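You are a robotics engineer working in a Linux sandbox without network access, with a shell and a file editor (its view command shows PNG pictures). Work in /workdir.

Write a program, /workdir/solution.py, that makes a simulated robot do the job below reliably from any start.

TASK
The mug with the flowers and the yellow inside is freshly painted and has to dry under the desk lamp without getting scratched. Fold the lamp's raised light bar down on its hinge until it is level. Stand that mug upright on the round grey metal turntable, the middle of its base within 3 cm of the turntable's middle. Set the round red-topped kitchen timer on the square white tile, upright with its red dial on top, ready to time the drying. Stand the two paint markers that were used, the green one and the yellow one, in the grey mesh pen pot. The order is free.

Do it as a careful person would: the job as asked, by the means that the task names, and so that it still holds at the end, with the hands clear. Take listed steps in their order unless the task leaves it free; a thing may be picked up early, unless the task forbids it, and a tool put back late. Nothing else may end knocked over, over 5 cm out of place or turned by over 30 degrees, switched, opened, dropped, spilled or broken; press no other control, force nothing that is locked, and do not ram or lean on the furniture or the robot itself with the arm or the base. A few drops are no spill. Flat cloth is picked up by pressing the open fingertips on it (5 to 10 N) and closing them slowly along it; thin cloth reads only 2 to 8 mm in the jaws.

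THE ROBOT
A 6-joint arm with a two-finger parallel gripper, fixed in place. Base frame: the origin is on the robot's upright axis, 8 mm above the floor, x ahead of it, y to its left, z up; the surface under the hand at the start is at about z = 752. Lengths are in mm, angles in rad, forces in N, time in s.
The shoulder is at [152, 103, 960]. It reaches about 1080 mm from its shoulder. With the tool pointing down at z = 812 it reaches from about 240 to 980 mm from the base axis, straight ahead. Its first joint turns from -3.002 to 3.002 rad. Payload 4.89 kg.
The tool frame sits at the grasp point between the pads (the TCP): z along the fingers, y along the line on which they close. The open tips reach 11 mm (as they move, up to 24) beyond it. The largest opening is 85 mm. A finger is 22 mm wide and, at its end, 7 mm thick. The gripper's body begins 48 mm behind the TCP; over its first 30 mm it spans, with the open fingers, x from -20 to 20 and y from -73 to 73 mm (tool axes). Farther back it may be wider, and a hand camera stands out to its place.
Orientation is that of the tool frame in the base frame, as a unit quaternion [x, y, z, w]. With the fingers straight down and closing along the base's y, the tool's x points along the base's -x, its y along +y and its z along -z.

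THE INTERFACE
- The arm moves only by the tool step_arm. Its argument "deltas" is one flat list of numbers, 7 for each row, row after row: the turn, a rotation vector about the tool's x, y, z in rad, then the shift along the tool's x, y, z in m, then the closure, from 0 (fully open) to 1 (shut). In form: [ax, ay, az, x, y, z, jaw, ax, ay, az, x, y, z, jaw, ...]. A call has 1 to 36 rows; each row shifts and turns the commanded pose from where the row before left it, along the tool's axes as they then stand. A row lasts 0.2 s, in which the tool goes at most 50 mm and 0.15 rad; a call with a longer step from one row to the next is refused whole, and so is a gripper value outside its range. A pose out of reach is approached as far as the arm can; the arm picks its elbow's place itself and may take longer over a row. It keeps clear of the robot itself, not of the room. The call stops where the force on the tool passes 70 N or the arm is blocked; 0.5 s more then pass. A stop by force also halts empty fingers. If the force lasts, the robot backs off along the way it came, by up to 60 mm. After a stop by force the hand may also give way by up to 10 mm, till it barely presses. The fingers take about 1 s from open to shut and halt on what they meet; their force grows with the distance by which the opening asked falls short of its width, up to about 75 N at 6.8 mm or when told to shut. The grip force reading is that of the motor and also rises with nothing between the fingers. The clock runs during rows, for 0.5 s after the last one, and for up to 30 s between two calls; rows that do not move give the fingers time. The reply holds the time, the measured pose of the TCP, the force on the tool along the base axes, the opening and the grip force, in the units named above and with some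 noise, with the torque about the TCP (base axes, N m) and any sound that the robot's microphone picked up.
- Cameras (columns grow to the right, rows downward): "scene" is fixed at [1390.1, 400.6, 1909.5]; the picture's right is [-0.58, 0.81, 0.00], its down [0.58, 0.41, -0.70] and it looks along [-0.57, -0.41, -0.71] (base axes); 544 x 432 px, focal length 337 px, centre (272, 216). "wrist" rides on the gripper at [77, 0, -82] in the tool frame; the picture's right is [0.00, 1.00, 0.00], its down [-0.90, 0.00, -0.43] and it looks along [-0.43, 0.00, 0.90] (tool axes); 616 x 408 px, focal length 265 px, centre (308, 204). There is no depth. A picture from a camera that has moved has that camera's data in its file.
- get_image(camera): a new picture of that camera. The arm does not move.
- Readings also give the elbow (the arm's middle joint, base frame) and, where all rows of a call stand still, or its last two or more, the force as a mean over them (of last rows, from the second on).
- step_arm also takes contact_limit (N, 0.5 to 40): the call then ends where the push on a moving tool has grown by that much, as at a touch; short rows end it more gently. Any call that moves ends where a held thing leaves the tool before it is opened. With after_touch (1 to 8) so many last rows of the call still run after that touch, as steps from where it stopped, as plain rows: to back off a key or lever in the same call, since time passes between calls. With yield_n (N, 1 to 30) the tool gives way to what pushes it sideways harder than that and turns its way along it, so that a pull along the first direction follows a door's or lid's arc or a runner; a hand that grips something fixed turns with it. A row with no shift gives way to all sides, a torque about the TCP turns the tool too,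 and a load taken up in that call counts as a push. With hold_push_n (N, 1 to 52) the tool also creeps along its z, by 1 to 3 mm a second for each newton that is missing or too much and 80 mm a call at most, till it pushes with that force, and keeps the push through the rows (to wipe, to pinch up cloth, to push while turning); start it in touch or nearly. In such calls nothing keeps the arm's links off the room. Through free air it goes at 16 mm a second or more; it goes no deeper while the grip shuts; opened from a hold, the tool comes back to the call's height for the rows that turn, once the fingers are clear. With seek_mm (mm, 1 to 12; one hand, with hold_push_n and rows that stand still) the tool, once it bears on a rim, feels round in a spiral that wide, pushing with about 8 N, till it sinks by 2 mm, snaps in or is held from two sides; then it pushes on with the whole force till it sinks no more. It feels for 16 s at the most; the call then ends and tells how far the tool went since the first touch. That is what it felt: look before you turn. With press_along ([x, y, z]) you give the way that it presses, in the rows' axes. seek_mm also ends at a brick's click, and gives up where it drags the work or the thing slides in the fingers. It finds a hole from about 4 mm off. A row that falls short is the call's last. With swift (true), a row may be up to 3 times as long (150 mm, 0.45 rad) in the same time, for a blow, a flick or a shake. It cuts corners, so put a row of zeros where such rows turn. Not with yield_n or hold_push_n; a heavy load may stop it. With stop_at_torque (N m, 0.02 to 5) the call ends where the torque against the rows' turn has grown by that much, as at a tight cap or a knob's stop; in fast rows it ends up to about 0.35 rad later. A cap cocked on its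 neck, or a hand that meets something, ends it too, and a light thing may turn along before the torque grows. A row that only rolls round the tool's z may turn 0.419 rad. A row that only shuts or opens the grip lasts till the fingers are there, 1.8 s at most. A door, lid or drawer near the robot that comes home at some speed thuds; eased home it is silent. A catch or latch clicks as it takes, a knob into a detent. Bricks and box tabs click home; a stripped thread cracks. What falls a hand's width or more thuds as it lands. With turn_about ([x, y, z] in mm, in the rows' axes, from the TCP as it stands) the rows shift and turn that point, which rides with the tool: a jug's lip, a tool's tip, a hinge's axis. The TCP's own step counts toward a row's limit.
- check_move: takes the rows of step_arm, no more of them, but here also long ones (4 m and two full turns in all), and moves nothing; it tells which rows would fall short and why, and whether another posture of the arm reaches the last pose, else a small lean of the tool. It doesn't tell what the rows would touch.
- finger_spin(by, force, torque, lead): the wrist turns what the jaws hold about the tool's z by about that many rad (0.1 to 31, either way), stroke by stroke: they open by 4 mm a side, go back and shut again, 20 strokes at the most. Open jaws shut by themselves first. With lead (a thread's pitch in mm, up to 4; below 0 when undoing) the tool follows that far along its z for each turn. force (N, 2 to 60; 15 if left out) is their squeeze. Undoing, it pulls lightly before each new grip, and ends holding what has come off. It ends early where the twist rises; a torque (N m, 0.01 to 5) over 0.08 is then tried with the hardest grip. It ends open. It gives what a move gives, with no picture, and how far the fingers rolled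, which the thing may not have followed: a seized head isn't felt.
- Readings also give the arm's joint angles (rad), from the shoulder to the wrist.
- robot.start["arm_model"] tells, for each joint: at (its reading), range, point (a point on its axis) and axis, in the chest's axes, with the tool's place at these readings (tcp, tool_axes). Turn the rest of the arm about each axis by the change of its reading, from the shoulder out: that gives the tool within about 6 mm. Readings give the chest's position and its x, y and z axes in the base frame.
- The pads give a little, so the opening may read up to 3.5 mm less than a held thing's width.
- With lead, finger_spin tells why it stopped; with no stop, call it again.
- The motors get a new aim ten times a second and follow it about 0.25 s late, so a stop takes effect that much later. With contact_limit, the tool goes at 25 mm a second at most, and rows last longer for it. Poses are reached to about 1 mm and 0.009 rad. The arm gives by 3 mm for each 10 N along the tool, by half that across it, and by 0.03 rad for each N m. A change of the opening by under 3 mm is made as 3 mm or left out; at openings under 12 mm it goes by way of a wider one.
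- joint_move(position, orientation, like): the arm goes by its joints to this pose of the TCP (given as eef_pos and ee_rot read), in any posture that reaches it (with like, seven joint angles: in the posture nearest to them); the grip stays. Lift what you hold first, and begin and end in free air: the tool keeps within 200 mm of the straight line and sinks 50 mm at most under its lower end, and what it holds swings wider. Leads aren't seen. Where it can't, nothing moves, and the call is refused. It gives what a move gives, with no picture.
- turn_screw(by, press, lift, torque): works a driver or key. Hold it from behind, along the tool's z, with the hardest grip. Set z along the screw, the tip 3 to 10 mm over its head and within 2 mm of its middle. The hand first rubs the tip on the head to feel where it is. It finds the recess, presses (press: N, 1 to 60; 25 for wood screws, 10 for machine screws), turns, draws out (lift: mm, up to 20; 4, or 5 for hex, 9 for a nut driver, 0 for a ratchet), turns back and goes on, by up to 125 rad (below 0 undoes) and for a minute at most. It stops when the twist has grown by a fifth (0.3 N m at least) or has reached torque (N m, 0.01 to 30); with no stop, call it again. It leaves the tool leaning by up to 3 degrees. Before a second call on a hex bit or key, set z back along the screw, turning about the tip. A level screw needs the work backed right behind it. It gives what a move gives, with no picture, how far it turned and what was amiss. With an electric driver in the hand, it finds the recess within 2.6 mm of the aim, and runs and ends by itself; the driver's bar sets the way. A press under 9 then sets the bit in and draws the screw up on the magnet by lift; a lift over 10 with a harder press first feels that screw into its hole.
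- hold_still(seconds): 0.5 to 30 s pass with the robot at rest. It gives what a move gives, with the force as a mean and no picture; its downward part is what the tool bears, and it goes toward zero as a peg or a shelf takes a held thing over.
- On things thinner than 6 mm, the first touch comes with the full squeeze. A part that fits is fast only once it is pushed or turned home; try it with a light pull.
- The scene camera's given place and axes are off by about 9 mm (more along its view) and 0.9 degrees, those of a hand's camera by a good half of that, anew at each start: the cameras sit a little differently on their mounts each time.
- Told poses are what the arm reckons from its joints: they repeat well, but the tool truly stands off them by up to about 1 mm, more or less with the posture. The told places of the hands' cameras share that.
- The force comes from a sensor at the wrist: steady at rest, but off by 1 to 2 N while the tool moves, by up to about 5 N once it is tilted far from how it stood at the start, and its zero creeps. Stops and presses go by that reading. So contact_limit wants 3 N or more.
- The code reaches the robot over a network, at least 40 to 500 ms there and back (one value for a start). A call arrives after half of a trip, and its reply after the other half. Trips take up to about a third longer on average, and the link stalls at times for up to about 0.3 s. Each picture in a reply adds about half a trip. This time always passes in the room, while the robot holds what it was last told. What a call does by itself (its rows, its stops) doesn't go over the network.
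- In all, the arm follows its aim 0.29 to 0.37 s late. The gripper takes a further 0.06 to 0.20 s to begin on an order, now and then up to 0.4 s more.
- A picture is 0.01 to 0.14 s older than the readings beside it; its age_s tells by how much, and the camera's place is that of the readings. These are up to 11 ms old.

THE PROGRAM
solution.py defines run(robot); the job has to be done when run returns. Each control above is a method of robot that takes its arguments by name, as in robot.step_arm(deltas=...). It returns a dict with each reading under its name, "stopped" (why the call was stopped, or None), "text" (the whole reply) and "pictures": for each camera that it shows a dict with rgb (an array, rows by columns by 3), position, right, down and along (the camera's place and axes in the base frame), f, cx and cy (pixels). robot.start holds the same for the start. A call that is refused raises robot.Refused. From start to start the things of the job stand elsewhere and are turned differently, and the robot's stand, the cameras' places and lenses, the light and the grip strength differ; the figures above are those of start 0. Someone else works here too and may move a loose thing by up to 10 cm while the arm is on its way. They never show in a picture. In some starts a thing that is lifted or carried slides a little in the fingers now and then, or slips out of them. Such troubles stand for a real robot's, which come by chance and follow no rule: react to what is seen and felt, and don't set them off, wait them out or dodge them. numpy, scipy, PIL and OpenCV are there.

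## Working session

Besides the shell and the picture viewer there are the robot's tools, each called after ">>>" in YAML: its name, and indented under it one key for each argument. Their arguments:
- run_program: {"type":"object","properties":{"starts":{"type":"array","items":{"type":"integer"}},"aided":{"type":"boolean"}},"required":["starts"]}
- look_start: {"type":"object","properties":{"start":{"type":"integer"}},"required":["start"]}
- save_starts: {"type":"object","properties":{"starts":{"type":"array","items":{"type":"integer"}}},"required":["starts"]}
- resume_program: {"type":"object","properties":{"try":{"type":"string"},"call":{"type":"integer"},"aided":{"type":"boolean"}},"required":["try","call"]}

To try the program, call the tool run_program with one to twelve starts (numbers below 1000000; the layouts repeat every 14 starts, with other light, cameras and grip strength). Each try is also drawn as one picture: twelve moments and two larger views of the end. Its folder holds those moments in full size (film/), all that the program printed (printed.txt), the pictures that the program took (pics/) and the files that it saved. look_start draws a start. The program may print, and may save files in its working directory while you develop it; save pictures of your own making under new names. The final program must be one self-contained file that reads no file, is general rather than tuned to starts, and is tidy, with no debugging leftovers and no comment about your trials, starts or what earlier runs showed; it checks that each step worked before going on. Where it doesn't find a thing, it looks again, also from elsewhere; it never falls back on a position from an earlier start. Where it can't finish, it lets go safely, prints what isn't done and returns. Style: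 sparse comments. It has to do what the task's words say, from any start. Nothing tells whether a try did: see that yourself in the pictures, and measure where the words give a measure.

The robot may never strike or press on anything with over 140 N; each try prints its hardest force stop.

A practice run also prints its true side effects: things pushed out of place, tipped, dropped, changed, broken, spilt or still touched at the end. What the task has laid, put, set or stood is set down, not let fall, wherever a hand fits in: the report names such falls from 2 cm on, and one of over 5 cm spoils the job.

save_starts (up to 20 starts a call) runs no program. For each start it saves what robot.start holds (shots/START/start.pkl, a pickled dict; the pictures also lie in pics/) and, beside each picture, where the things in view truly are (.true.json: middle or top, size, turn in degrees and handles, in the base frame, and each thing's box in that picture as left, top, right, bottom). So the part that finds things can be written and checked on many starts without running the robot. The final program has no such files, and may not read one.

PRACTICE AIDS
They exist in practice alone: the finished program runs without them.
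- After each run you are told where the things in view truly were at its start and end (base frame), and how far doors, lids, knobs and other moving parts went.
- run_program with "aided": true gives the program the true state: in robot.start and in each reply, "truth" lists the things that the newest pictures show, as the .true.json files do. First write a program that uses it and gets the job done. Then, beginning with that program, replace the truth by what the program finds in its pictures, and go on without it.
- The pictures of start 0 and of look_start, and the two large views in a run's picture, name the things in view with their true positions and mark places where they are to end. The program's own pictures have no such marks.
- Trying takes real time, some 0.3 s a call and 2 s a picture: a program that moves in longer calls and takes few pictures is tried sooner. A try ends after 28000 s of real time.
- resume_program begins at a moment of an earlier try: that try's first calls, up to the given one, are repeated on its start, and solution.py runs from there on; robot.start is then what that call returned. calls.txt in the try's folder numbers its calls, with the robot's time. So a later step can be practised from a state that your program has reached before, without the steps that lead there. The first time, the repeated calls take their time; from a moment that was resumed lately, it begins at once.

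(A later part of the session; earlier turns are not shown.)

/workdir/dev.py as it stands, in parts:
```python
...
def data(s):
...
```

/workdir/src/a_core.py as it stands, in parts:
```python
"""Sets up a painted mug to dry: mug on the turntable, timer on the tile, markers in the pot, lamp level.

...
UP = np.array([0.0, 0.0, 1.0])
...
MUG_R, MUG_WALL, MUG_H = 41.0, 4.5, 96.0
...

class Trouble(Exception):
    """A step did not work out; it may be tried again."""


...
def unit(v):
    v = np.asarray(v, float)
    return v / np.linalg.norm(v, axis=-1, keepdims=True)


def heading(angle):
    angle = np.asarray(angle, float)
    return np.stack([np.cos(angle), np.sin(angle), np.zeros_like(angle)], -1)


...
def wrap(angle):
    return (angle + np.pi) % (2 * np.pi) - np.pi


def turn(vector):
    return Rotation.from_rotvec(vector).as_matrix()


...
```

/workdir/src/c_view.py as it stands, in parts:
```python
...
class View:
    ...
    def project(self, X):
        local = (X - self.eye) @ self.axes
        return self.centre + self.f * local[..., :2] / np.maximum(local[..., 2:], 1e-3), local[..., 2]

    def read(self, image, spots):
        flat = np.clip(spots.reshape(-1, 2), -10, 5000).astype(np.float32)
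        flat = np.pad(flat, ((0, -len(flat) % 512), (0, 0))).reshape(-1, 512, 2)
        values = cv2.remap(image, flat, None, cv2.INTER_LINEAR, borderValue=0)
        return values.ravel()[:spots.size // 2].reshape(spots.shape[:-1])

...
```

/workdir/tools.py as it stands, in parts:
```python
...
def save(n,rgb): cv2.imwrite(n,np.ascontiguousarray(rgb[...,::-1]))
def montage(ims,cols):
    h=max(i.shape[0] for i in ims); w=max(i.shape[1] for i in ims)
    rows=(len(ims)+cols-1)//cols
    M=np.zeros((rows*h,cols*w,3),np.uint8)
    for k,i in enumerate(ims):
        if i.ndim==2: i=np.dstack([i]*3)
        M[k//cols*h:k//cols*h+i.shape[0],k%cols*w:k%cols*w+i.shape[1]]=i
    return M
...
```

View /workdir/tmp/a.png

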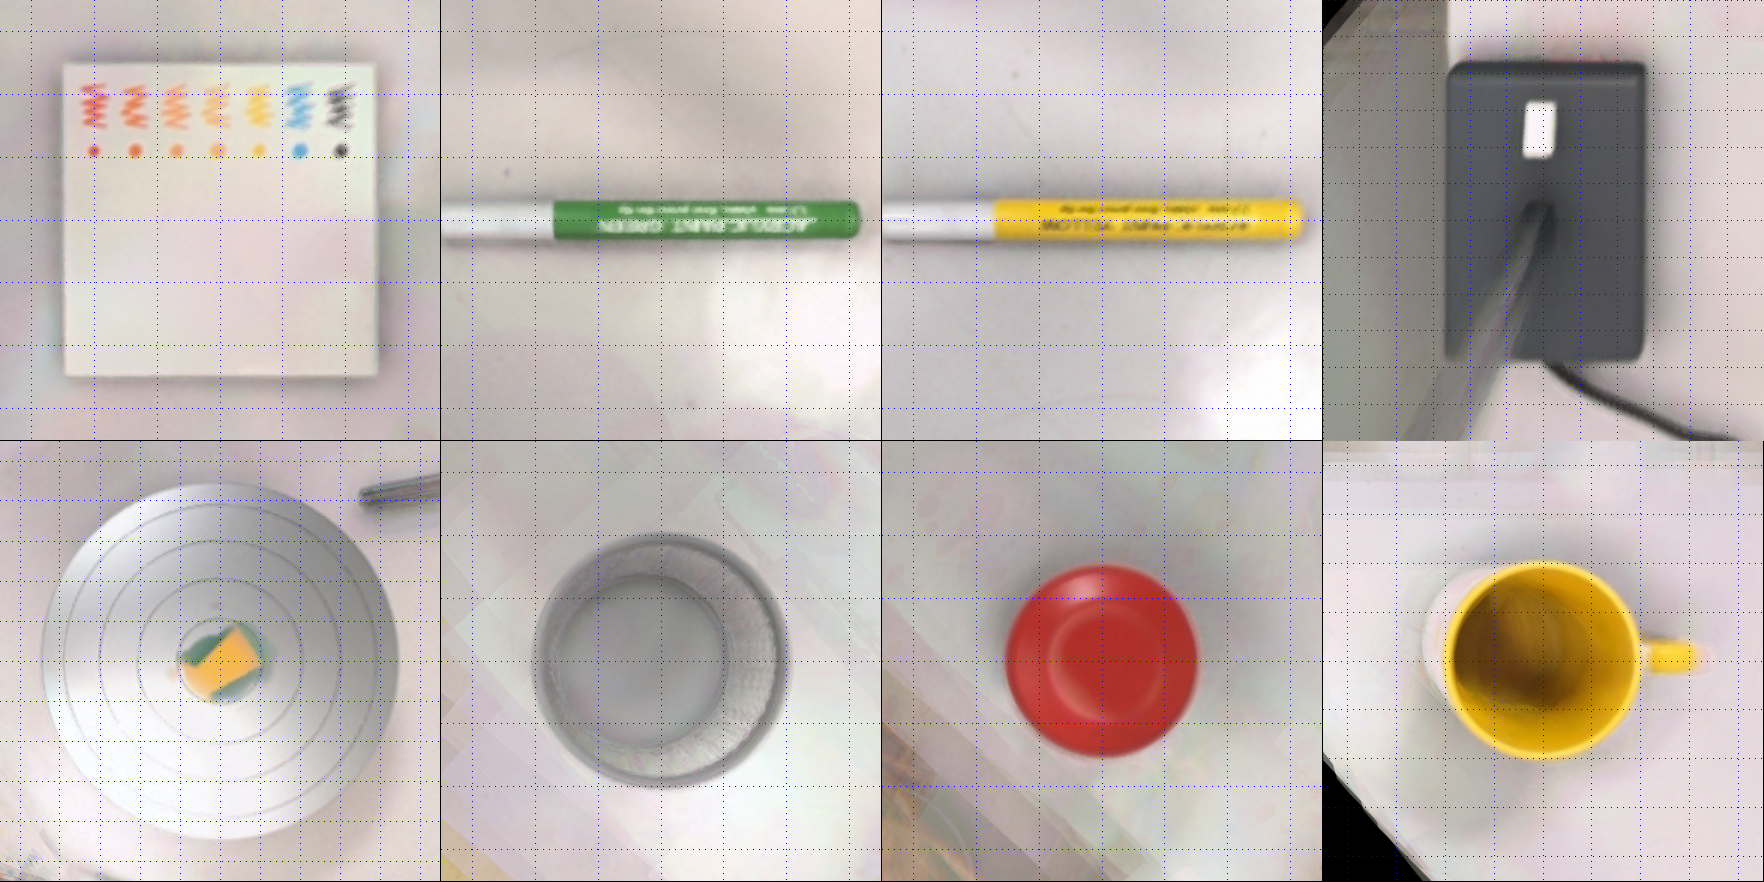

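```bash
cd /workdir; python3 - <<'E'
s=open('src/a_core.py').read()
a=s.index('MUG_R,'); b=s.index('class Trouble')
s=s[:a]+'''MUG_R, MUG_WALL, MUG_H, MUG_HANDLE = 41.0, 5.0, 96.0, 83.0
WHEEL_R, WHEEL_H = 90.0, 62.0
TIMER_R, TIMER_H = 31.0, 60.0
TILE_HALF, TILE_H = 50.0, 6.0
POT_R, POT_H, POT_FLOOR = 40.0, 98.0, 4.0
PEN_R, PEN_FOOT, PEN_COLLAR, PEN_TOP = 6.2, 62.5, -34.0, -76.0
LAMP_BASE, POLE_H = (55.0, 80.0, 20.0), 385.0
BAR_LENGTH, BAR_WIDTH, BAR_THICK = 330.0, 40.0, 11.0


'''+s[b:]
open('src/a_core.py','w').write(s)
E
cat > src/d_find.py <<'E'


# ---------------------------------------------------------------- finding things
# A thing's place is (x, y, z of its foot, yaw). A search over flattened views finds it roughly;
# fitting its outline to the edges in the pictures makes that exact.

CELL = 2.5


def patch(x0, x1, y0, y1, both_sides=False):
    points = np.mgrid[x0:x1 + 0.1:1.0, y0:y1 + 0.1:1.0].reshape(2, -1).T
    return np.vstack([points, points * [1, -1]]) if both_sides else points


def ring(inner, outer):
    points = patch(-outer, outer, -outer, outer)
    radius = np.hypot(*points.T)
    return points[(radius >= inner) & (radius <= outer)]


def circle_edge(radius):
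    normals = heading(np.linspace(0, 2 * np.pi, 360, endpoint=False))[:, :2]
    return np.c_[normals * radius, normals]


def sides_edge(x0, x1, y):
    points = patch(x0, x1, y, y, True)
    return np.c_[points, np.tile([0.0, 1.0], (len(points), 1))]


def square_edge(a, b):
    return np.vstack([sides_edge(4 - a, a - 4, b), sides_edge(4 - b, b - 4, a)[:, [1, 0, 3, 2]]])


def drum_outline(low, high):
    """The silhouette of an upright drum between two circles (radius, z): points, tangents and outward normals."""
    def outline(eye):
        out = heading(np.linspace(0, 2 * np.pi, 48, endpoint=False))
        facing = (out @ eye - high[0]) * (high[1] - low[1]) + (eye[2] - high[1]) * (low[0] - high[0]) > 0
        X = np.where(facing[:, None], out * low[0] + UP * low[1], out * high[0] + UP * high[1])
        return X, np.cross(UP, out), out
    return outline


def slab_outline(a, b, low, high):
    def outline(eye):
        sides = []
        for out, half, length in zip(heading(np.arange(4) * np.pi / 2), (a, b, a, b), (b, a, b, a)):
            along = np.cross(UP, out)
            X = out * half + UP * (low if out @ eye > half else high) + np.outer(np.linspace(-0.8, 0.8, 12) * length, along)
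            sides.append((X, np.tile(along, (12, 1)), np.tile(out, (12, 1))))
        return tuple(np.vstack(part) for part in zip(*sides))
    return outline


def beam_outline(a, b, side, half_side, half_other):
    """The two silhouette edges of a straight bar of oblong section."""
    a, b, side = (np.asarray(v, float) for v in (a, b, side))
    along = unit(b - a)
    corners = np.array([side * i * half_side + np.cross(along, side) * j * half_other for i in (-1, 1) for j in (-1, 1)])

    def outline(eye):
        ray = a - eye - along * ((a - eye) @ along)
        across = unit(np.cross(along, ray))
        spread = (corners @ across) / ((corners + ray) @ unit(ray))
        line = np.linspace(a, b, 24)
        X = np.vstack([line + corners[spread.argmax()], line + corners[spread.argmin()]])
        return X, np.tile(along, (48, 1)), np.repeat([across, -across], 24, 0)
    return outline


def pen_outline(eye):
    along, middle = np.array([1.0, 0, 0]), UP * PEN_R
    across = unit(np.cross(along, eye - middle))
    line = np.linspace(middle + along * (PEN_COLLAR + 4), middle + along * (PEN_FOOT - 6), 16)
    X, T, N = [line + across * PEN_R, line - across * PEN_R], [np.tile(along, (32, 1))], [np.repeat([across, -across], 16, 0)]
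    crown = np.cross(across, along)
    for x, way in ((PEN_COLLAR, -1), (PEN_FOOT - 1, 1)):
        if way < 0 and eye[0] > x + 1.2 * np.hypot(eye[1], eye[2]) or way > 0 and eye[0] < x - 1.2 * np.hypot(eye[1], eye[2]):
            continue
        lift = PEN_R * 0.9 * (-0.8 if way > 0 and eye[0] > x else 1)
        X.append(middle + along * x + crown * lift + np.outer(np.linspace(-2.5, 2.5, 5), across))
        T.append(np.tile(across, (5, 1)))
        N.append(np.tile(along * way, (5, 1)))
    return np.vstack(X), np.vstack(T), np.vstack(N)


@dataclass
class Look:
    """What a thing looks like. Cues are (weight, channel, height, points); "edge" points also carry a normal."""
    cues: list
    least: float
    outline: object
    channel: str
    contrast: float
    yaws: int = 1
    height: float = 0.0


def pen_look(colour):
    return Look([(1.0, colour, 8, patch(PEN_COLLAR + 3, PEN_FOOT - 3, -3, 3)),
                 (-1.2, "vivid", 8, patch(PEN_COLLAR, PEN_FOOT, 11, 16, True)),
                 (-0.6, "vivid", 8, patch(PEN_TOP + 10, PEN_COLLAR - 6, -4, 4)),
                 (-0.3, colour, 8, patch(PEN_FOOT + 6, PEN_FOOT + 16, -3, 3)),
                 (0.4, colour, 8, patch(PEN_TOP + 1, PEN_TOP + 3, -3, 3)),
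                 (0.1, "edge", 7, sides_edge(PEN_TOP + 6, PEN_COLLAR - 4, PEN_R))],
                0.25, pen_outline, colour, 0.1, 90, 8)


LOOKS = {
    "timer": Look([(1.0, "red", 56, ring(0, 25)), (-1.5, "red", 54, ring(38, 46))],
                  0.35, drum_outline((TIMER_R, 47), (TIMER_R - 1, 53)), "red", 0.15, height=56),
    "mug": Look([(1.0, "yellow", MUG_H, ring(24, 38)), (-1.5, "yellow", MUG_H, ring(47, 56))],
                0.35, drum_outline((MUG_R, MUG_H - 2.5), (MUG_R - 0.5, MUG_H - 1)), "yellow", 0.15, height=MUG_H),
    "green marker": pen_look("green"),
    "yellow marker": pen_look("yellow"),
    "turntable": Look([(1.0, "edge", WHEEL_H, circle_edge(WHEEL_R)), (0.5, "edge", WHEEL_H, circle_edge(61)),
                       (0.4, "vivid", WHEEL_H, ring(0, 12)), (-1.0, "vivid", WHEEL_H, ring(30, 85))],
                      0.5, drum_outline((WHEEL_R, WHEEL_H - 2), (WHEEL_R, WHEEL_H - 1)), "any", 0.025, height=WHEEL_H),
    "pot": Look([(0.7, "edge", POT_H - 1, circle_edge(POT_R)), (0.3, "edge", POT_FLOOR, circle_edge(POT_R - 3)),
                 (0.5, "shade", POT_H, ring(35, 39)), (-0.5, "shade", POT_H, ring(45, 50)), (-1.0, "vivid", POT_H, ring(0, 38))],
                0.35, drum_outline((POT_R - 1, 1), (POT_R, POT_H - 2)), "shade", 0.03, height=POT_H),
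    "tile": Look([(0.7, "edge", TILE_H, square_edge(TILE_HALF, TILE_HALF)), (1.0, "warm", TILE_H, patch(-43, 14, 30, 43)),
                  (0.4, "blue", TILE_H, patch(22, 28, 30, 43)), (0.5, "lines", TILE_H, patch(35, 42, 30, 43)),
                  (-1.0, "vivid", TILE_H, patch(-45, 45, -45, 12))],
                 0.4, slab_outline(TILE_HALF, TILE_HALF, TILE_H, TILE_H), "light", 0.02, 90, TILE_H),
    "lamp": Look([(0.5, "edge", LAMP_BASE[2], square_edge(*LAMP_BASE[:2])), (0.6, "dark", LAMP_BASE[2], patch(-48, 48, -72, 72)),
                  (-0.3, "dark", LAMP_BASE[2], patch(-4, 4, 40, 60)), (-0.5, "dark", 0, patch(70, 90, -80, 80))],
                 0.4, slab_outline(*LAMP_BASE[:2], 0, LAMP_BASE[2] - 1), "shade", 0.08, 90, LAMP_BASE[2]),
    "sponge": Look([(1.0, "green", 32, ring(0, 24))], 0.25, None, "green", 0.1, height=32),
}


def flatten(views, channel, z, xs, ys):
    """The views' mean of a channel on the level plane z, and where any of them sees that plane."""
    X = np.dstack([*np.meshgrid(xs, ys), np.full((len(ys), len(xs)), z)])
    total, weight = 0.0, 0.0
    for view in views:
        spots, depth = view.project(X)
        seen = (view.read(view.free, spots) > 0.99) & (depth > 20)
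        blur = max(0.35 * CELL * view.f / max(np.median(depth[seen]) if seen.any() else 500, 100), 0.3)
        values = view.read(cv2.GaussianBlur(view.channels["shade" if channel == "edge" else channel], (0, 0), blur), spots)
        if channel == "edge":
            smooth = cv2.GaussianBlur(values, (0, 0), 0.6)
            slope = (cv2.Sobel(smooth, cv2.CV_32F, 1, 0) + 1j * cv2.Sobel(smooth, cv2.CV_32F, 0, 1)) / 8
            values = slope ** 2 / (np.abs(slope) ** 2 + 0.012 ** 2)
            seen = ndimage.binary_erosion(seen, iterations=3)
        near = seen * (300 / np.linalg.norm(X - view.eye, axis=2)) ** 3
        total, weight = total + values * near, weight + near
    return total / np.maximum(weight, 1e-6), (weight > 0).astype(np.float32)


def stencil(points, yaw, values):
    spots = points[:, :2] @ turn(UP * yaw)[:2, :2].T / CELL
    half = int(np.abs(spots).max()) + 2
    kernel = np.zeros((2 * half + 1, 2 * half + 1), np.float32)
    corner = np.floor(spots).astype(int)
    for dx, dy in itertools.product((0, 1), repeat=2):
        share = np.prod(1 - np.abs(spots - corner - (dx, dy)), axis=1)
        np.add.at(kernel, (corner[:, 1] + dy + half, corner[:, 0] + dx + half), share * values / len(points))
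    return kernel


def search(look, views, table, centre, span, allowed=None):
    """The best match (score, place) within span of centre."""
    xs, ys = (np.arange(c - span - 100, c + span + 100, CELL) for c in centre[:2])
    X, Y = np.meshgrid(xs, ys)
    inside = np.hypot(X - centre[0], Y - centre[1]) <= span
    if allowed is not None:
        inside &= allowed(X, Y)
    if not inside.any():
        return -1.0, None
    rows, columns = (np.flatnonzero(inside.any(axis)) for axis in (1, 0))
    rows, columns = (slice(max(i[0] - 40, 0), i[-1] + 41) for i in (rows, columns))
    xs, ys, inside = xs[columns], ys[rows], inside[rows, columns]
    maps = {key: flatten(views, key[0], table + key[1], xs, ys) for key in {cue[1:3] for cue in look.cues}}

    def spread(image, kernel):
        return cv2.filter2D(image.astype(np.float32), -1, kernel, borderType=cv2.BORDER_CONSTANT)

    best = (-1.0, None)
    for yaw in np.arange(look.yaws) * 2 * np.pi / look.yaws:
        score = np.where(inside, 0.0, -9.0)
        for number, (weight, channel, height, points) in enumerate(look.cues):
            image, seen = maps[channel, height]
            kernel = stencil(points, yaw, 1.0)
            cover = spread(seen, kernel)
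            if channel == "edge":
                double = 2 * (np.arctan2(points[:, 3], points[:, 2]) + yaw)
                value = spread(image.real, stencil(points, yaw, np.cos(double))) + spread(image.imag, stencil(points, yaw, np.sin(double)))
            else:
                value = spread(image, kernel)
            score += weight * value / np.maximum(cover, 0.5)
            if number == 0:
                score[cover < 0.4] = -9.0
        row, column = np.unravel_index(score.argmax(), score.shape)
        if score[row, column] > best[0]:
            best = (float(score[row, column]), np.array([xs[column], ys[row], table, wrap(yaw)]))
    return best


def standing(place):
    return place[:3], turn(UP * place[3])


def edge_points(view, X, T, N, channel, contrast, reach):
    """For outline points: which are in view, which meet an edge within reach (mm), where, and the edge's normal."""
    spots, depth = view.project(X)
    normal = unit((view.project(X + T)[0] - spots)[:, ::-1] * [1, -1] + 1e-9)
    normal *= np.where(((view.project(X + N)[0] - spots) * normal).sum(1) < 0, -1, 1)[:, None]
    pixels = float(np.clip(reach * view.f / max(np.median(depth), 30), 2.0, 30))
    steps = np.arange(-np.ceil(pixels) - 1.5, np.ceil(pixels) + 1.6, 0.5)
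    lines = spots[:, None] + steps[None, :, None] * normal[:, None]
    seen = (view.read(view.free, lines).min(1) > 0.99) & (depth > 20)
    profile = view.read(view.channels["shade" if channel in ("any", "light") else channel], lines)
    drop = profile[:, :-4] - profile[:, 4:]
    drop = {"any": np.abs(drop), "light": -drop}.get(channel, drop)
    steps = steps[2:-2]
    peak = 1 + (drop * np.exp(-0.5 * (steps / pixels) ** 2))[:, 1:-1].argmax(1)
    before, top, after = (drop[np.arange(len(X)), peak + i] for i in (-1, 0, 1))
    nudge = np.clip(0.25 * (after - before) / np.maximum(2 * top - before - after, 1e-4), -0.5, 0.5)
    return seen, seen & (top > contrast), spots + (steps[peak] + nudge)[:, None] * normal, normal


def fit(parts, views, start, spread, reaches=(7.0, 4.0, 2.5)):
    """Moves a place so that its outlines lie on edges; returns it and the share of the outline that does.

    parts are (frame, outline, channel, contrast), frame giving origin and axes for a place.
    """
    place = start = np.array(start, float)
    spread = np.array(spread, float)
    for reach in reaches:
        found, visible = [], 0
        for view, (frame, outline, channel, contrast) in itertools.product(views, parts):
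            origin, axes = frame(place)
            X, T, N = outline((view.eye - origin) @ axes)
            seen, met, spots, normal = edge_points(view, origin + X @ axes.T, T @ axes.T, N @ axes.T, channel, contrast, reach)
            visible += seen.sum()
            if met.any():
                found.append((view, frame, X[met], spots[met], normal[met]))
        if sum(len(item[2]) for item in found) < 12:
            return place, 0.0

        def misses(p):
            frames = {frame: frame(p) for frame, *_ in parts}
            return np.concatenate([((view.project(frames[frame][0] + X @ frames[frame][1].T)[0] - spots) * normal).sum(1)
                                   for view, frame, X, spots, normal in found])

        place = least_squares(lambda p: np.r_[misses(p), (p - start) / spread], place, loss="soft_l1",
                              f_scale=0.5, x_scale=spread).x
    return place, float((np.abs(misses(place)) < 1.5).sum() / visible)


def locate(name, views, table, centre, span, allowed=None, doubt=0.3):
    """The thing's place near centre, or None; doubt is how far its foot may be off the table's height."""
    look = LOOKS[name]
    score, place = search(look, views, table, centre, span, allowed)
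    if score < look.least:
        return None
    if look.outline is None:
        return place
    place, share = fit([(standing, look.outline, look.channel, look.contrast)], views, place, (10, 10, doubt, 0.1))
    return place if share > 0.4 else None
E
cat > t3.py <<'E'
from dev import *
K={'timer':'timer','mug':'mug','green marker':'green','yellow marker':'yellow','turntable':'wheel','pot':'pot','tile':'tile','lamp':'lamp'}
CL={'mug':8,'turntable':9,'tile':10,'yellow marker':11,'green marker':12,'pot':13,'timer':14,'lamp':3}
allowed=lambda X,Y:(np.hypot(X,Y)<1200)&(X>200)
names=sys.argv[1].split(',') if len(sys.argv)>1 else K
R={n:[] for n in names}
for s in range(1,15):
    V,t=data(s)
    for n in names:
        k=K[n]; L=LOOKS[n]; t0=time.time()
        sc,p=search(L,V[:8],t['table'],(700,100),700,allowed); dt=time.time()-t0
        sc2,p2=search(L,V[:8],t['table'],(700,100),700,lambda X,Y:allowed(X,Y)&(np.hypot(X-t[k][0],Y-t[k][1])>60))
        q,sh=fit([(standing,L.outline,L.channel,L.contrast)],V[:8],p,(10,10,10,0.1))
        v=[V[CL[n]]]
        sc3,p3=search(L,v,t['table'],t[k],130); 
        sc4,p4=search(L,v,t['table'],t[k],230,lambda X,Y:(np.hypot(X-t[k][0],Y-t[k][1])>60))
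        q3,sh3=fit([(standing,L.outline,L.channel,L.contrast)],v,p3,(10,10,0.3,0.1))
        e=lambda q: np.r_[(q-t[k])[:3]@turn(UP*t[k][3]),np.degrees(wrap(q[3]-t[k][3]))*(L.yaws>1)]
        R[n].append(np.r_[sc,sc2,sh,e(q),sc3,sc4,sh3,e(q3)[[0,1,3]],dt])
np.set_printoptions(precision=2,suppress=True,linewidth=200)
print('      score 2nd share ex ey ez eyaw | score 2nd share ex ey eyaw | time')
for n in names:
    A=np.array(R[n]); print(n); print(' min',A.min(0)); print(' med',np.median(A,0)); print(' max',A.max(0))
E
OMP_NUM_THREADS=1 python3 t3.py "timer,mug,turntable,pot,lamp" > tmp/o1.txt 2>&1 & OMP_NUM_THREADS=1 python3 t3.py "green marker,yellow marker,tile" > tmp/o2.txt 2>&1; wait; cat tmp/o1.txt tmp/o2.txt
```

```text
Still running in the background as job /tmp/bash_jobs.1000/fd609d342f5e (pid 2032).
```

```bash
cd /workdir; cat tmp/o1.txt tmp/o2.txt; ps aux | grep t3.py | head; uptime
```

```text
      score 2nd share ex ey ez eyaw | score 2nd share ex ey eyaw | time
timer
 min [ 0.49  0.09  0.98 -1.2  -1.96  0.77 -0.    0.45  0.    1.   -1.11 -1.18 -0.    0.42]
 med [ 0.58  0.1   1.   -0.21  0.19  2.57  0.    0.62  0.06  1.   -0.02  0.09  0.    0.49]
 max [ 0.63  0.12  1.    1.13  1.31  5.15 -0.    0.69  0.17  1.    0.91  1.44 -0.    0.53]
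mug
 min [ 0.63  0.08  0.93 -3.02 -2.33 -1.17 -0.    0.66  0.    0.94 -1.29 -2.12 -0.    0.24]
 med [ 0.73  0.13  0.97 -0.97 -0.51  0.73  0.    0.74  0.01  0.97 -0.03 -0.17  0.    0.28]
 max [ 0.79  0.19  0.99  1.69  0.84  3.71 -0.    0.82  0.2   1.    0.66  0.93 -0.    0.32]
turntable
 min [ 0.97  0.42  0.78 -1.43 -2.36 -2.27  0.    0.86  0.3   0.92 -0.57 -1.21  0.    0.54]
 med [ 1.01  0.53  0.86  0.24 -0.47 -0.8   0.    0.92  0.35  0.98  0.16  0.08  0.    0.62]
 max [1.05 0.57 0.96 1.56 0.89 1.09 0.   0.99 0.48 1.   0.88 1.06 0.   0.66]
pot
 min [ 0.68  0.25  0.84 -1.84 -1.31 -4.54  0.    0.79  0.31  0.73 -1.89 -1.27  0.    1.07]
 med [ 0.74  0.31  0.9  -0.18  0.14 -0.93  0.    0.86  0.34  0.94 -0.26 -0.12  0.    1.15]
 max [0.81 0.38 0.98 1.86 0.76 6.12 0.   0.91 0.51 1.   2.84 1.16 0.   1.22]
lamp
 min [  0.92   0.55   0.66  -3.27 -10.47  -8.85  -0.37   0.93   0.58   0.44  -0.47  -3.39  -1.2   12.77]
 med [ 0.94  0.57  0.76 -0.7  -7.19 -7.57 -0.25  0.94  0.62  0.58  1.26 -2.31  0.01 12.94]
 max [ 0.97  0.62  0.87  0.75 -5.57 -5.65 -0.03  0.96  0.77  0.77  3.28  6.87  0.28 13.33]
agent     2258  0.0  0.0   4320  2628 ?        S    05:47   0:00 grep t3.py
 05:47:50 up  1:25,  0 users,  load average: 1.00, 1.10, 1.04
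```

```bash
cd /workdir; kill -- -$(cat /tmp/bash_jobs.1000/fd609d342f5e/pid); python3 - <<'E'
s=open('src/d_find.py').read()
s=s.replace("CELL = 2.5\n\n\n","\n")
a=s.index('def flatten('); b=s.index('def standing(')
s=s[:a]+'''def flatten(views, channel, z, xs, ys):
    """The views' mean of a channel on the level plane z, and where any of them sees that plane.

    The channel "edge" is complex: the brightness slope's direction, doubled so that its sign drops out.
    """
    X = np.dstack([*np.meshgrid(xs, ys), np.full((len(ys), len(xs)), z)])
    total, weight = np.zeros(X.shape[:2]), np.zeros(X.shape[:2])
    for view in views:
        spots, depth = view.project(X)
        seen = (view.read(view.free, spots) > 0.99) & (depth > 20)
        if not seen.any():
            continue
        blur = max(0.35 * (xs[1] - xs[0]) * view.f / max(np.median(depth[seen]), 100), 0.3)
        values = view.read(cv2.GaussianBlur(view.channels["shade" if channel == "edge" else channel], (0, 0), blur), spots)
        if channel == "edge":
            smooth = cv2.GaussianBlur(values, (0, 0), 0.6)
            slope = (cv2.Sobel(smooth, cv2.CV_32F, 1, 0) + 1j * cv2.Sobel(smooth, cv2.CV_32F, 0, 1)) / 8
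            values = slope ** 2 / (np.abs(slope) ** 2 + 0.012 ** 2)
            seen = ndimage.binary_erosion(seen, iterations=2)
        near = seen * (300 / np.linalg.norm(X - view.eye, axis=2)) ** 3
        total, weight = total + values * near, weight + near
    return total / np.maximum(weight, 1e-6), (weight > 0).astype(np.float32)


def stencil(points, yaw, cell, values=1.0):
    spots = points[:, :2] @ turn(UP * yaw)[:2, :2].T / cell
    half = int(np.abs(spots).max()) + 2
    size, corner = 2 * half + 1, np.floor(spots).astype(int)
    kernel = np.zeros(size * size)
    for dx, dy in itertools.product((0, 1), repeat=2):
        share = np.prod(1 - np.abs(spots - corner - (dx, dy)), axis=1) * values / len(points)
        kernel += np.bincount((corner[:, 1] + dy + half) * size + corner[:, 0] + dx + half, share, size * size)
    return kernel.reshape(size, size).astype(np.float32)


def scan(look, views, table, centre, span, allowed, cell, yaws, count):
    """The best few matches (score, place) on a grid of this cell size."""
    xs, ys = (c + np.arange(-(span + 100) // cell, (span + 100) // cell + 1) * cell for c in centre[:2])
    X, Y = np.meshgrid(xs, ys)
    inside = (np.hypot(X - centre[0], Y - centre[1]) <= span) & allowed(X, Y)
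    maps = {key: flatten(views, key[0], table + key[1], xs, ys) for key in {cue[1:3] for cue in look.cues}}

    def match(image, kernel):
        return cv2.filter2D(image.astype(np.float32), -1, kernel, borderType=cv2.BORDER_CONSTANT)

    best, best_yaw = np.full(X.shape, -1.0), np.zeros(X.shape)
    for yaw in yaws:
        score = 0.0
        for weight, channel, height, points in look.cues:
            image = maps[channel, height][0]
            if channel == "edge":
                double = 2 * (np.arctan2(points[:, 3], points[:, 2]) + yaw)
                score += weight * (match(image.real, stencil(points, yaw, cell, np.cos(double)))
                                   + match(image.imag, stencil(points, yaw, cell, np.sin(double))))
            else:
                score += weight * match(image, stencil(points, yaw, cell))
        cover = match(maps[look.cues[0][1:3]][1], stencil(look.cues[0][3], yaw, cell))
        score = np.where(inside & (cover > 0.4), score / np.maximum(cover, 0.7), -1.0)
        best_yaw[score > best] = yaw
        best = np.maximum(best, score)
    matches = []
    for _ in range(count):
        at = np.unravel_index(best.argmax(), best.shape)
        if best[at] > 0:
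            matches.append((float(best[at]), np.array([X[at], Y[at], table, wrap(best_yaw[at])])))
        best[np.hypot(X - X[at], Y - Y[at]) < 40] = -1
    return matches


def search(look, views, table, centre, span, allowed):
    """The best match (score, place) within span of centre."""
    yaws = np.arange(48 if look.turns else 1) * 2 * np.pi / 48
    matches = [(0.0, None)]
    for _, place in scan(look, views, table, centre, span, allowed, 5.0, yaws, 3):
        near = place[3] + np.array([-0.06, 0.0, 0.06] if look.turns else [0.0])
        matches += scan(look, views, table, place, 10, allowed, 2.5, near, 1)
        if look.flip:
            other = place[:3] + heading(place[3]) * look.flip
            matches += scan(look, views, table, other, 10, allowed, 2.5, near + np.pi, 1)
    return max(matches, key=lambda match: match[0])


'''+s[b:]
s=s.replace('''    yaws: int = 1
    height: float = 0.0''','''    height: float
    turns: bool = False
    flip: float = 0.0''')
s=s.replace("0.25, pen_outline, colour, 0.1, 90, 8)","0.25, pen_outline, colour, 0.1, 8, True, PEN_COLLAR + PEN_FOOT)")
s=s.replace('"light", 0.02, 90, TILE_H)','"light", 0.02, TILE_H, True)').replace('"shade", 0.08, 90, LAMP_BASE[2])','"shade", 0.08, LAMP_BASE[2], True, 0.1)').replace("height=","")
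s=s.replace("def locate(name, views, table, centre, span, allowed=None,","def locate(name, views, table, centre, span, allowed,")
open('src/d_find.py','w').write(s)
s=open('t3.py').read()
s=s.replace("t[k],130)","t[k],130,allowed)").replace("(L.yaws>1)","L.turns")
open('t3.py','w').write(s)
E
cat > t4.py <<'E'
from dev import *
ims=[]
for s in (4,9):
    V,t=data(s); o,Rl=standing(t['lamp'])
    for i,z,al in ((15,385,0),(16,385,0),(17,385,0),(16,385+280,160),(15,200,0),(14,10,0)):
        v=V[i]; c=o+Rl@[al,0,z]; uv,_=v.project(c); K=6; h=26 if i!=14 else 78; K=6 if i!=14 else 2
        M=np.array([[K,0,-K*(uv[0]-h)],[0,K,-K*(uv[1]-h)]]); im=cv2.warpAffine(v.rgb,M,(2*h*K,2*h*K),flags=cv2.INTER_CUBIC)
        u=np.array([.5,0,.866]); n=np.array([-.866,0,.5])
        def line(a,b,col):
            p,_=v.project(o+np.array([a,b])@Rl.T); p=(p@M[:,:2].T+M[:,2]).astype(int); cv2.line(im,tuple(p[0]),tuple(p[1]),col,1)
        line([0,0,0],[0,0,385],(255,0,0)); line([0,0,385],np.array([0,0,385])+330*u,(0,200,0)); line([0,-20,385],[0,20,385],(0,0,255))
        if i==14:
            for zz in (0,20):
                q=[[55,80,zz],[-55,80,zz],[-55,-80,zz],[55,-80,zz]]
                for k in range(4): line(q[k],q[(k+1)%4],(255,0,255))
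        ims.append(im)
save('tmp/a.png',montage(ims,6))
E
python3 t4.py; (OMP_NUM_THREADS=1 timeout 500 python3 t3.py "green marker,tile" > tmp/o1.txt 2>&1 & OMP_NUM_THREADS=1 timeout 500 python3 t3.py "yellow marker,pot,turntable" > tmp/o2.txt 2>&1; wait); cat tmp/o1.txt tmp/o2.txt
```

```text
      score 2nd share ex ey ez eyaw | score 2nd share ex ey eyaw | time
green marker
 min [ 0.22  0.1   0.85 -0.47 -1.61 -0.94 -0.41  0.31  0.2   1.   -0.78 -0.91 -0.44  2.63]
 med [ 0.31  0.14  1.    0.28 -0.25  0.03  0.2   0.38  0.23  1.    0.26  0.04  0.21  2.75]
 max [0.35 0.16 1.   1.14 0.53 2.38 0.58 0.43 0.27 1.   1.12 0.89 0.72 2.87]
tile
 min [   0.67    0.67    0.17 -566.36 -477.77   -8.09 -150.97    0.83    0.82    0.   -116.69 -109.7    -0.59    2.29]
 med [ 0.88  0.87  0.29  0.31 32.77 -0.61 -4.51  0.96  0.94  1.   -0.09 -0.01  0.22  2.5 ]
 max [  0.97   0.96   1.   422.34 434.62   7.94 152.44   1.09   1.07   1.    24.67   1.12 104.24   2.6 ]
      score 2nd share ex ey ez eyaw | score 2nd share ex ey eyaw | time
yellow marker
 min [ 0.59  0.22  1.   -0.6  -0.86 -1.84 -0.52  0.7   0.36  0.98 -0.27 -0.55 -0.7   2.46]
 med [ 0.69  0.27  1.    0.38 -0.11 -0.41  0.2   0.83  0.39  1.    0.48 -0.01  0.2   2.71]
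 max [0.78 0.38 1.   1.65 0.5  0.61 0.51 0.94 0.46 1.   1.49 0.7  0.62 2.85]
pot
 min [ 0.68  0.25  0.84 -1.84 -1.31 -4.54  0.    0.79  0.22  0.73 -1.89 -1.27  0.    0.44]
 med [ 0.74  0.3   0.9  -0.18  0.14 -0.93  0.    0.86  0.32  0.94 -0.26 -0.12  0.    0.48]
 max [0.81 0.38 0.98 1.86 0.76 6.12 0.   0.91 0.41 1.   2.84 1.16 0.   0.55]
turntable
 min [ 0.97  0.42  0.78 -1.43 -2.36 -2.27  0.    0.86  0.27  0.92 -0.57 -1.21  0.    0.25]
 med [ 1.01  0.52  0.86  0.24 -0.47 -0.8   0.    0.92  0.34  0.98  0.16  0.08  0.    0.29]
 max [1.06 0.57 0.96 1.56 0.89 1.09 0.   0.99 0.57 1.   0.88 1.06 0.   0.32]
```

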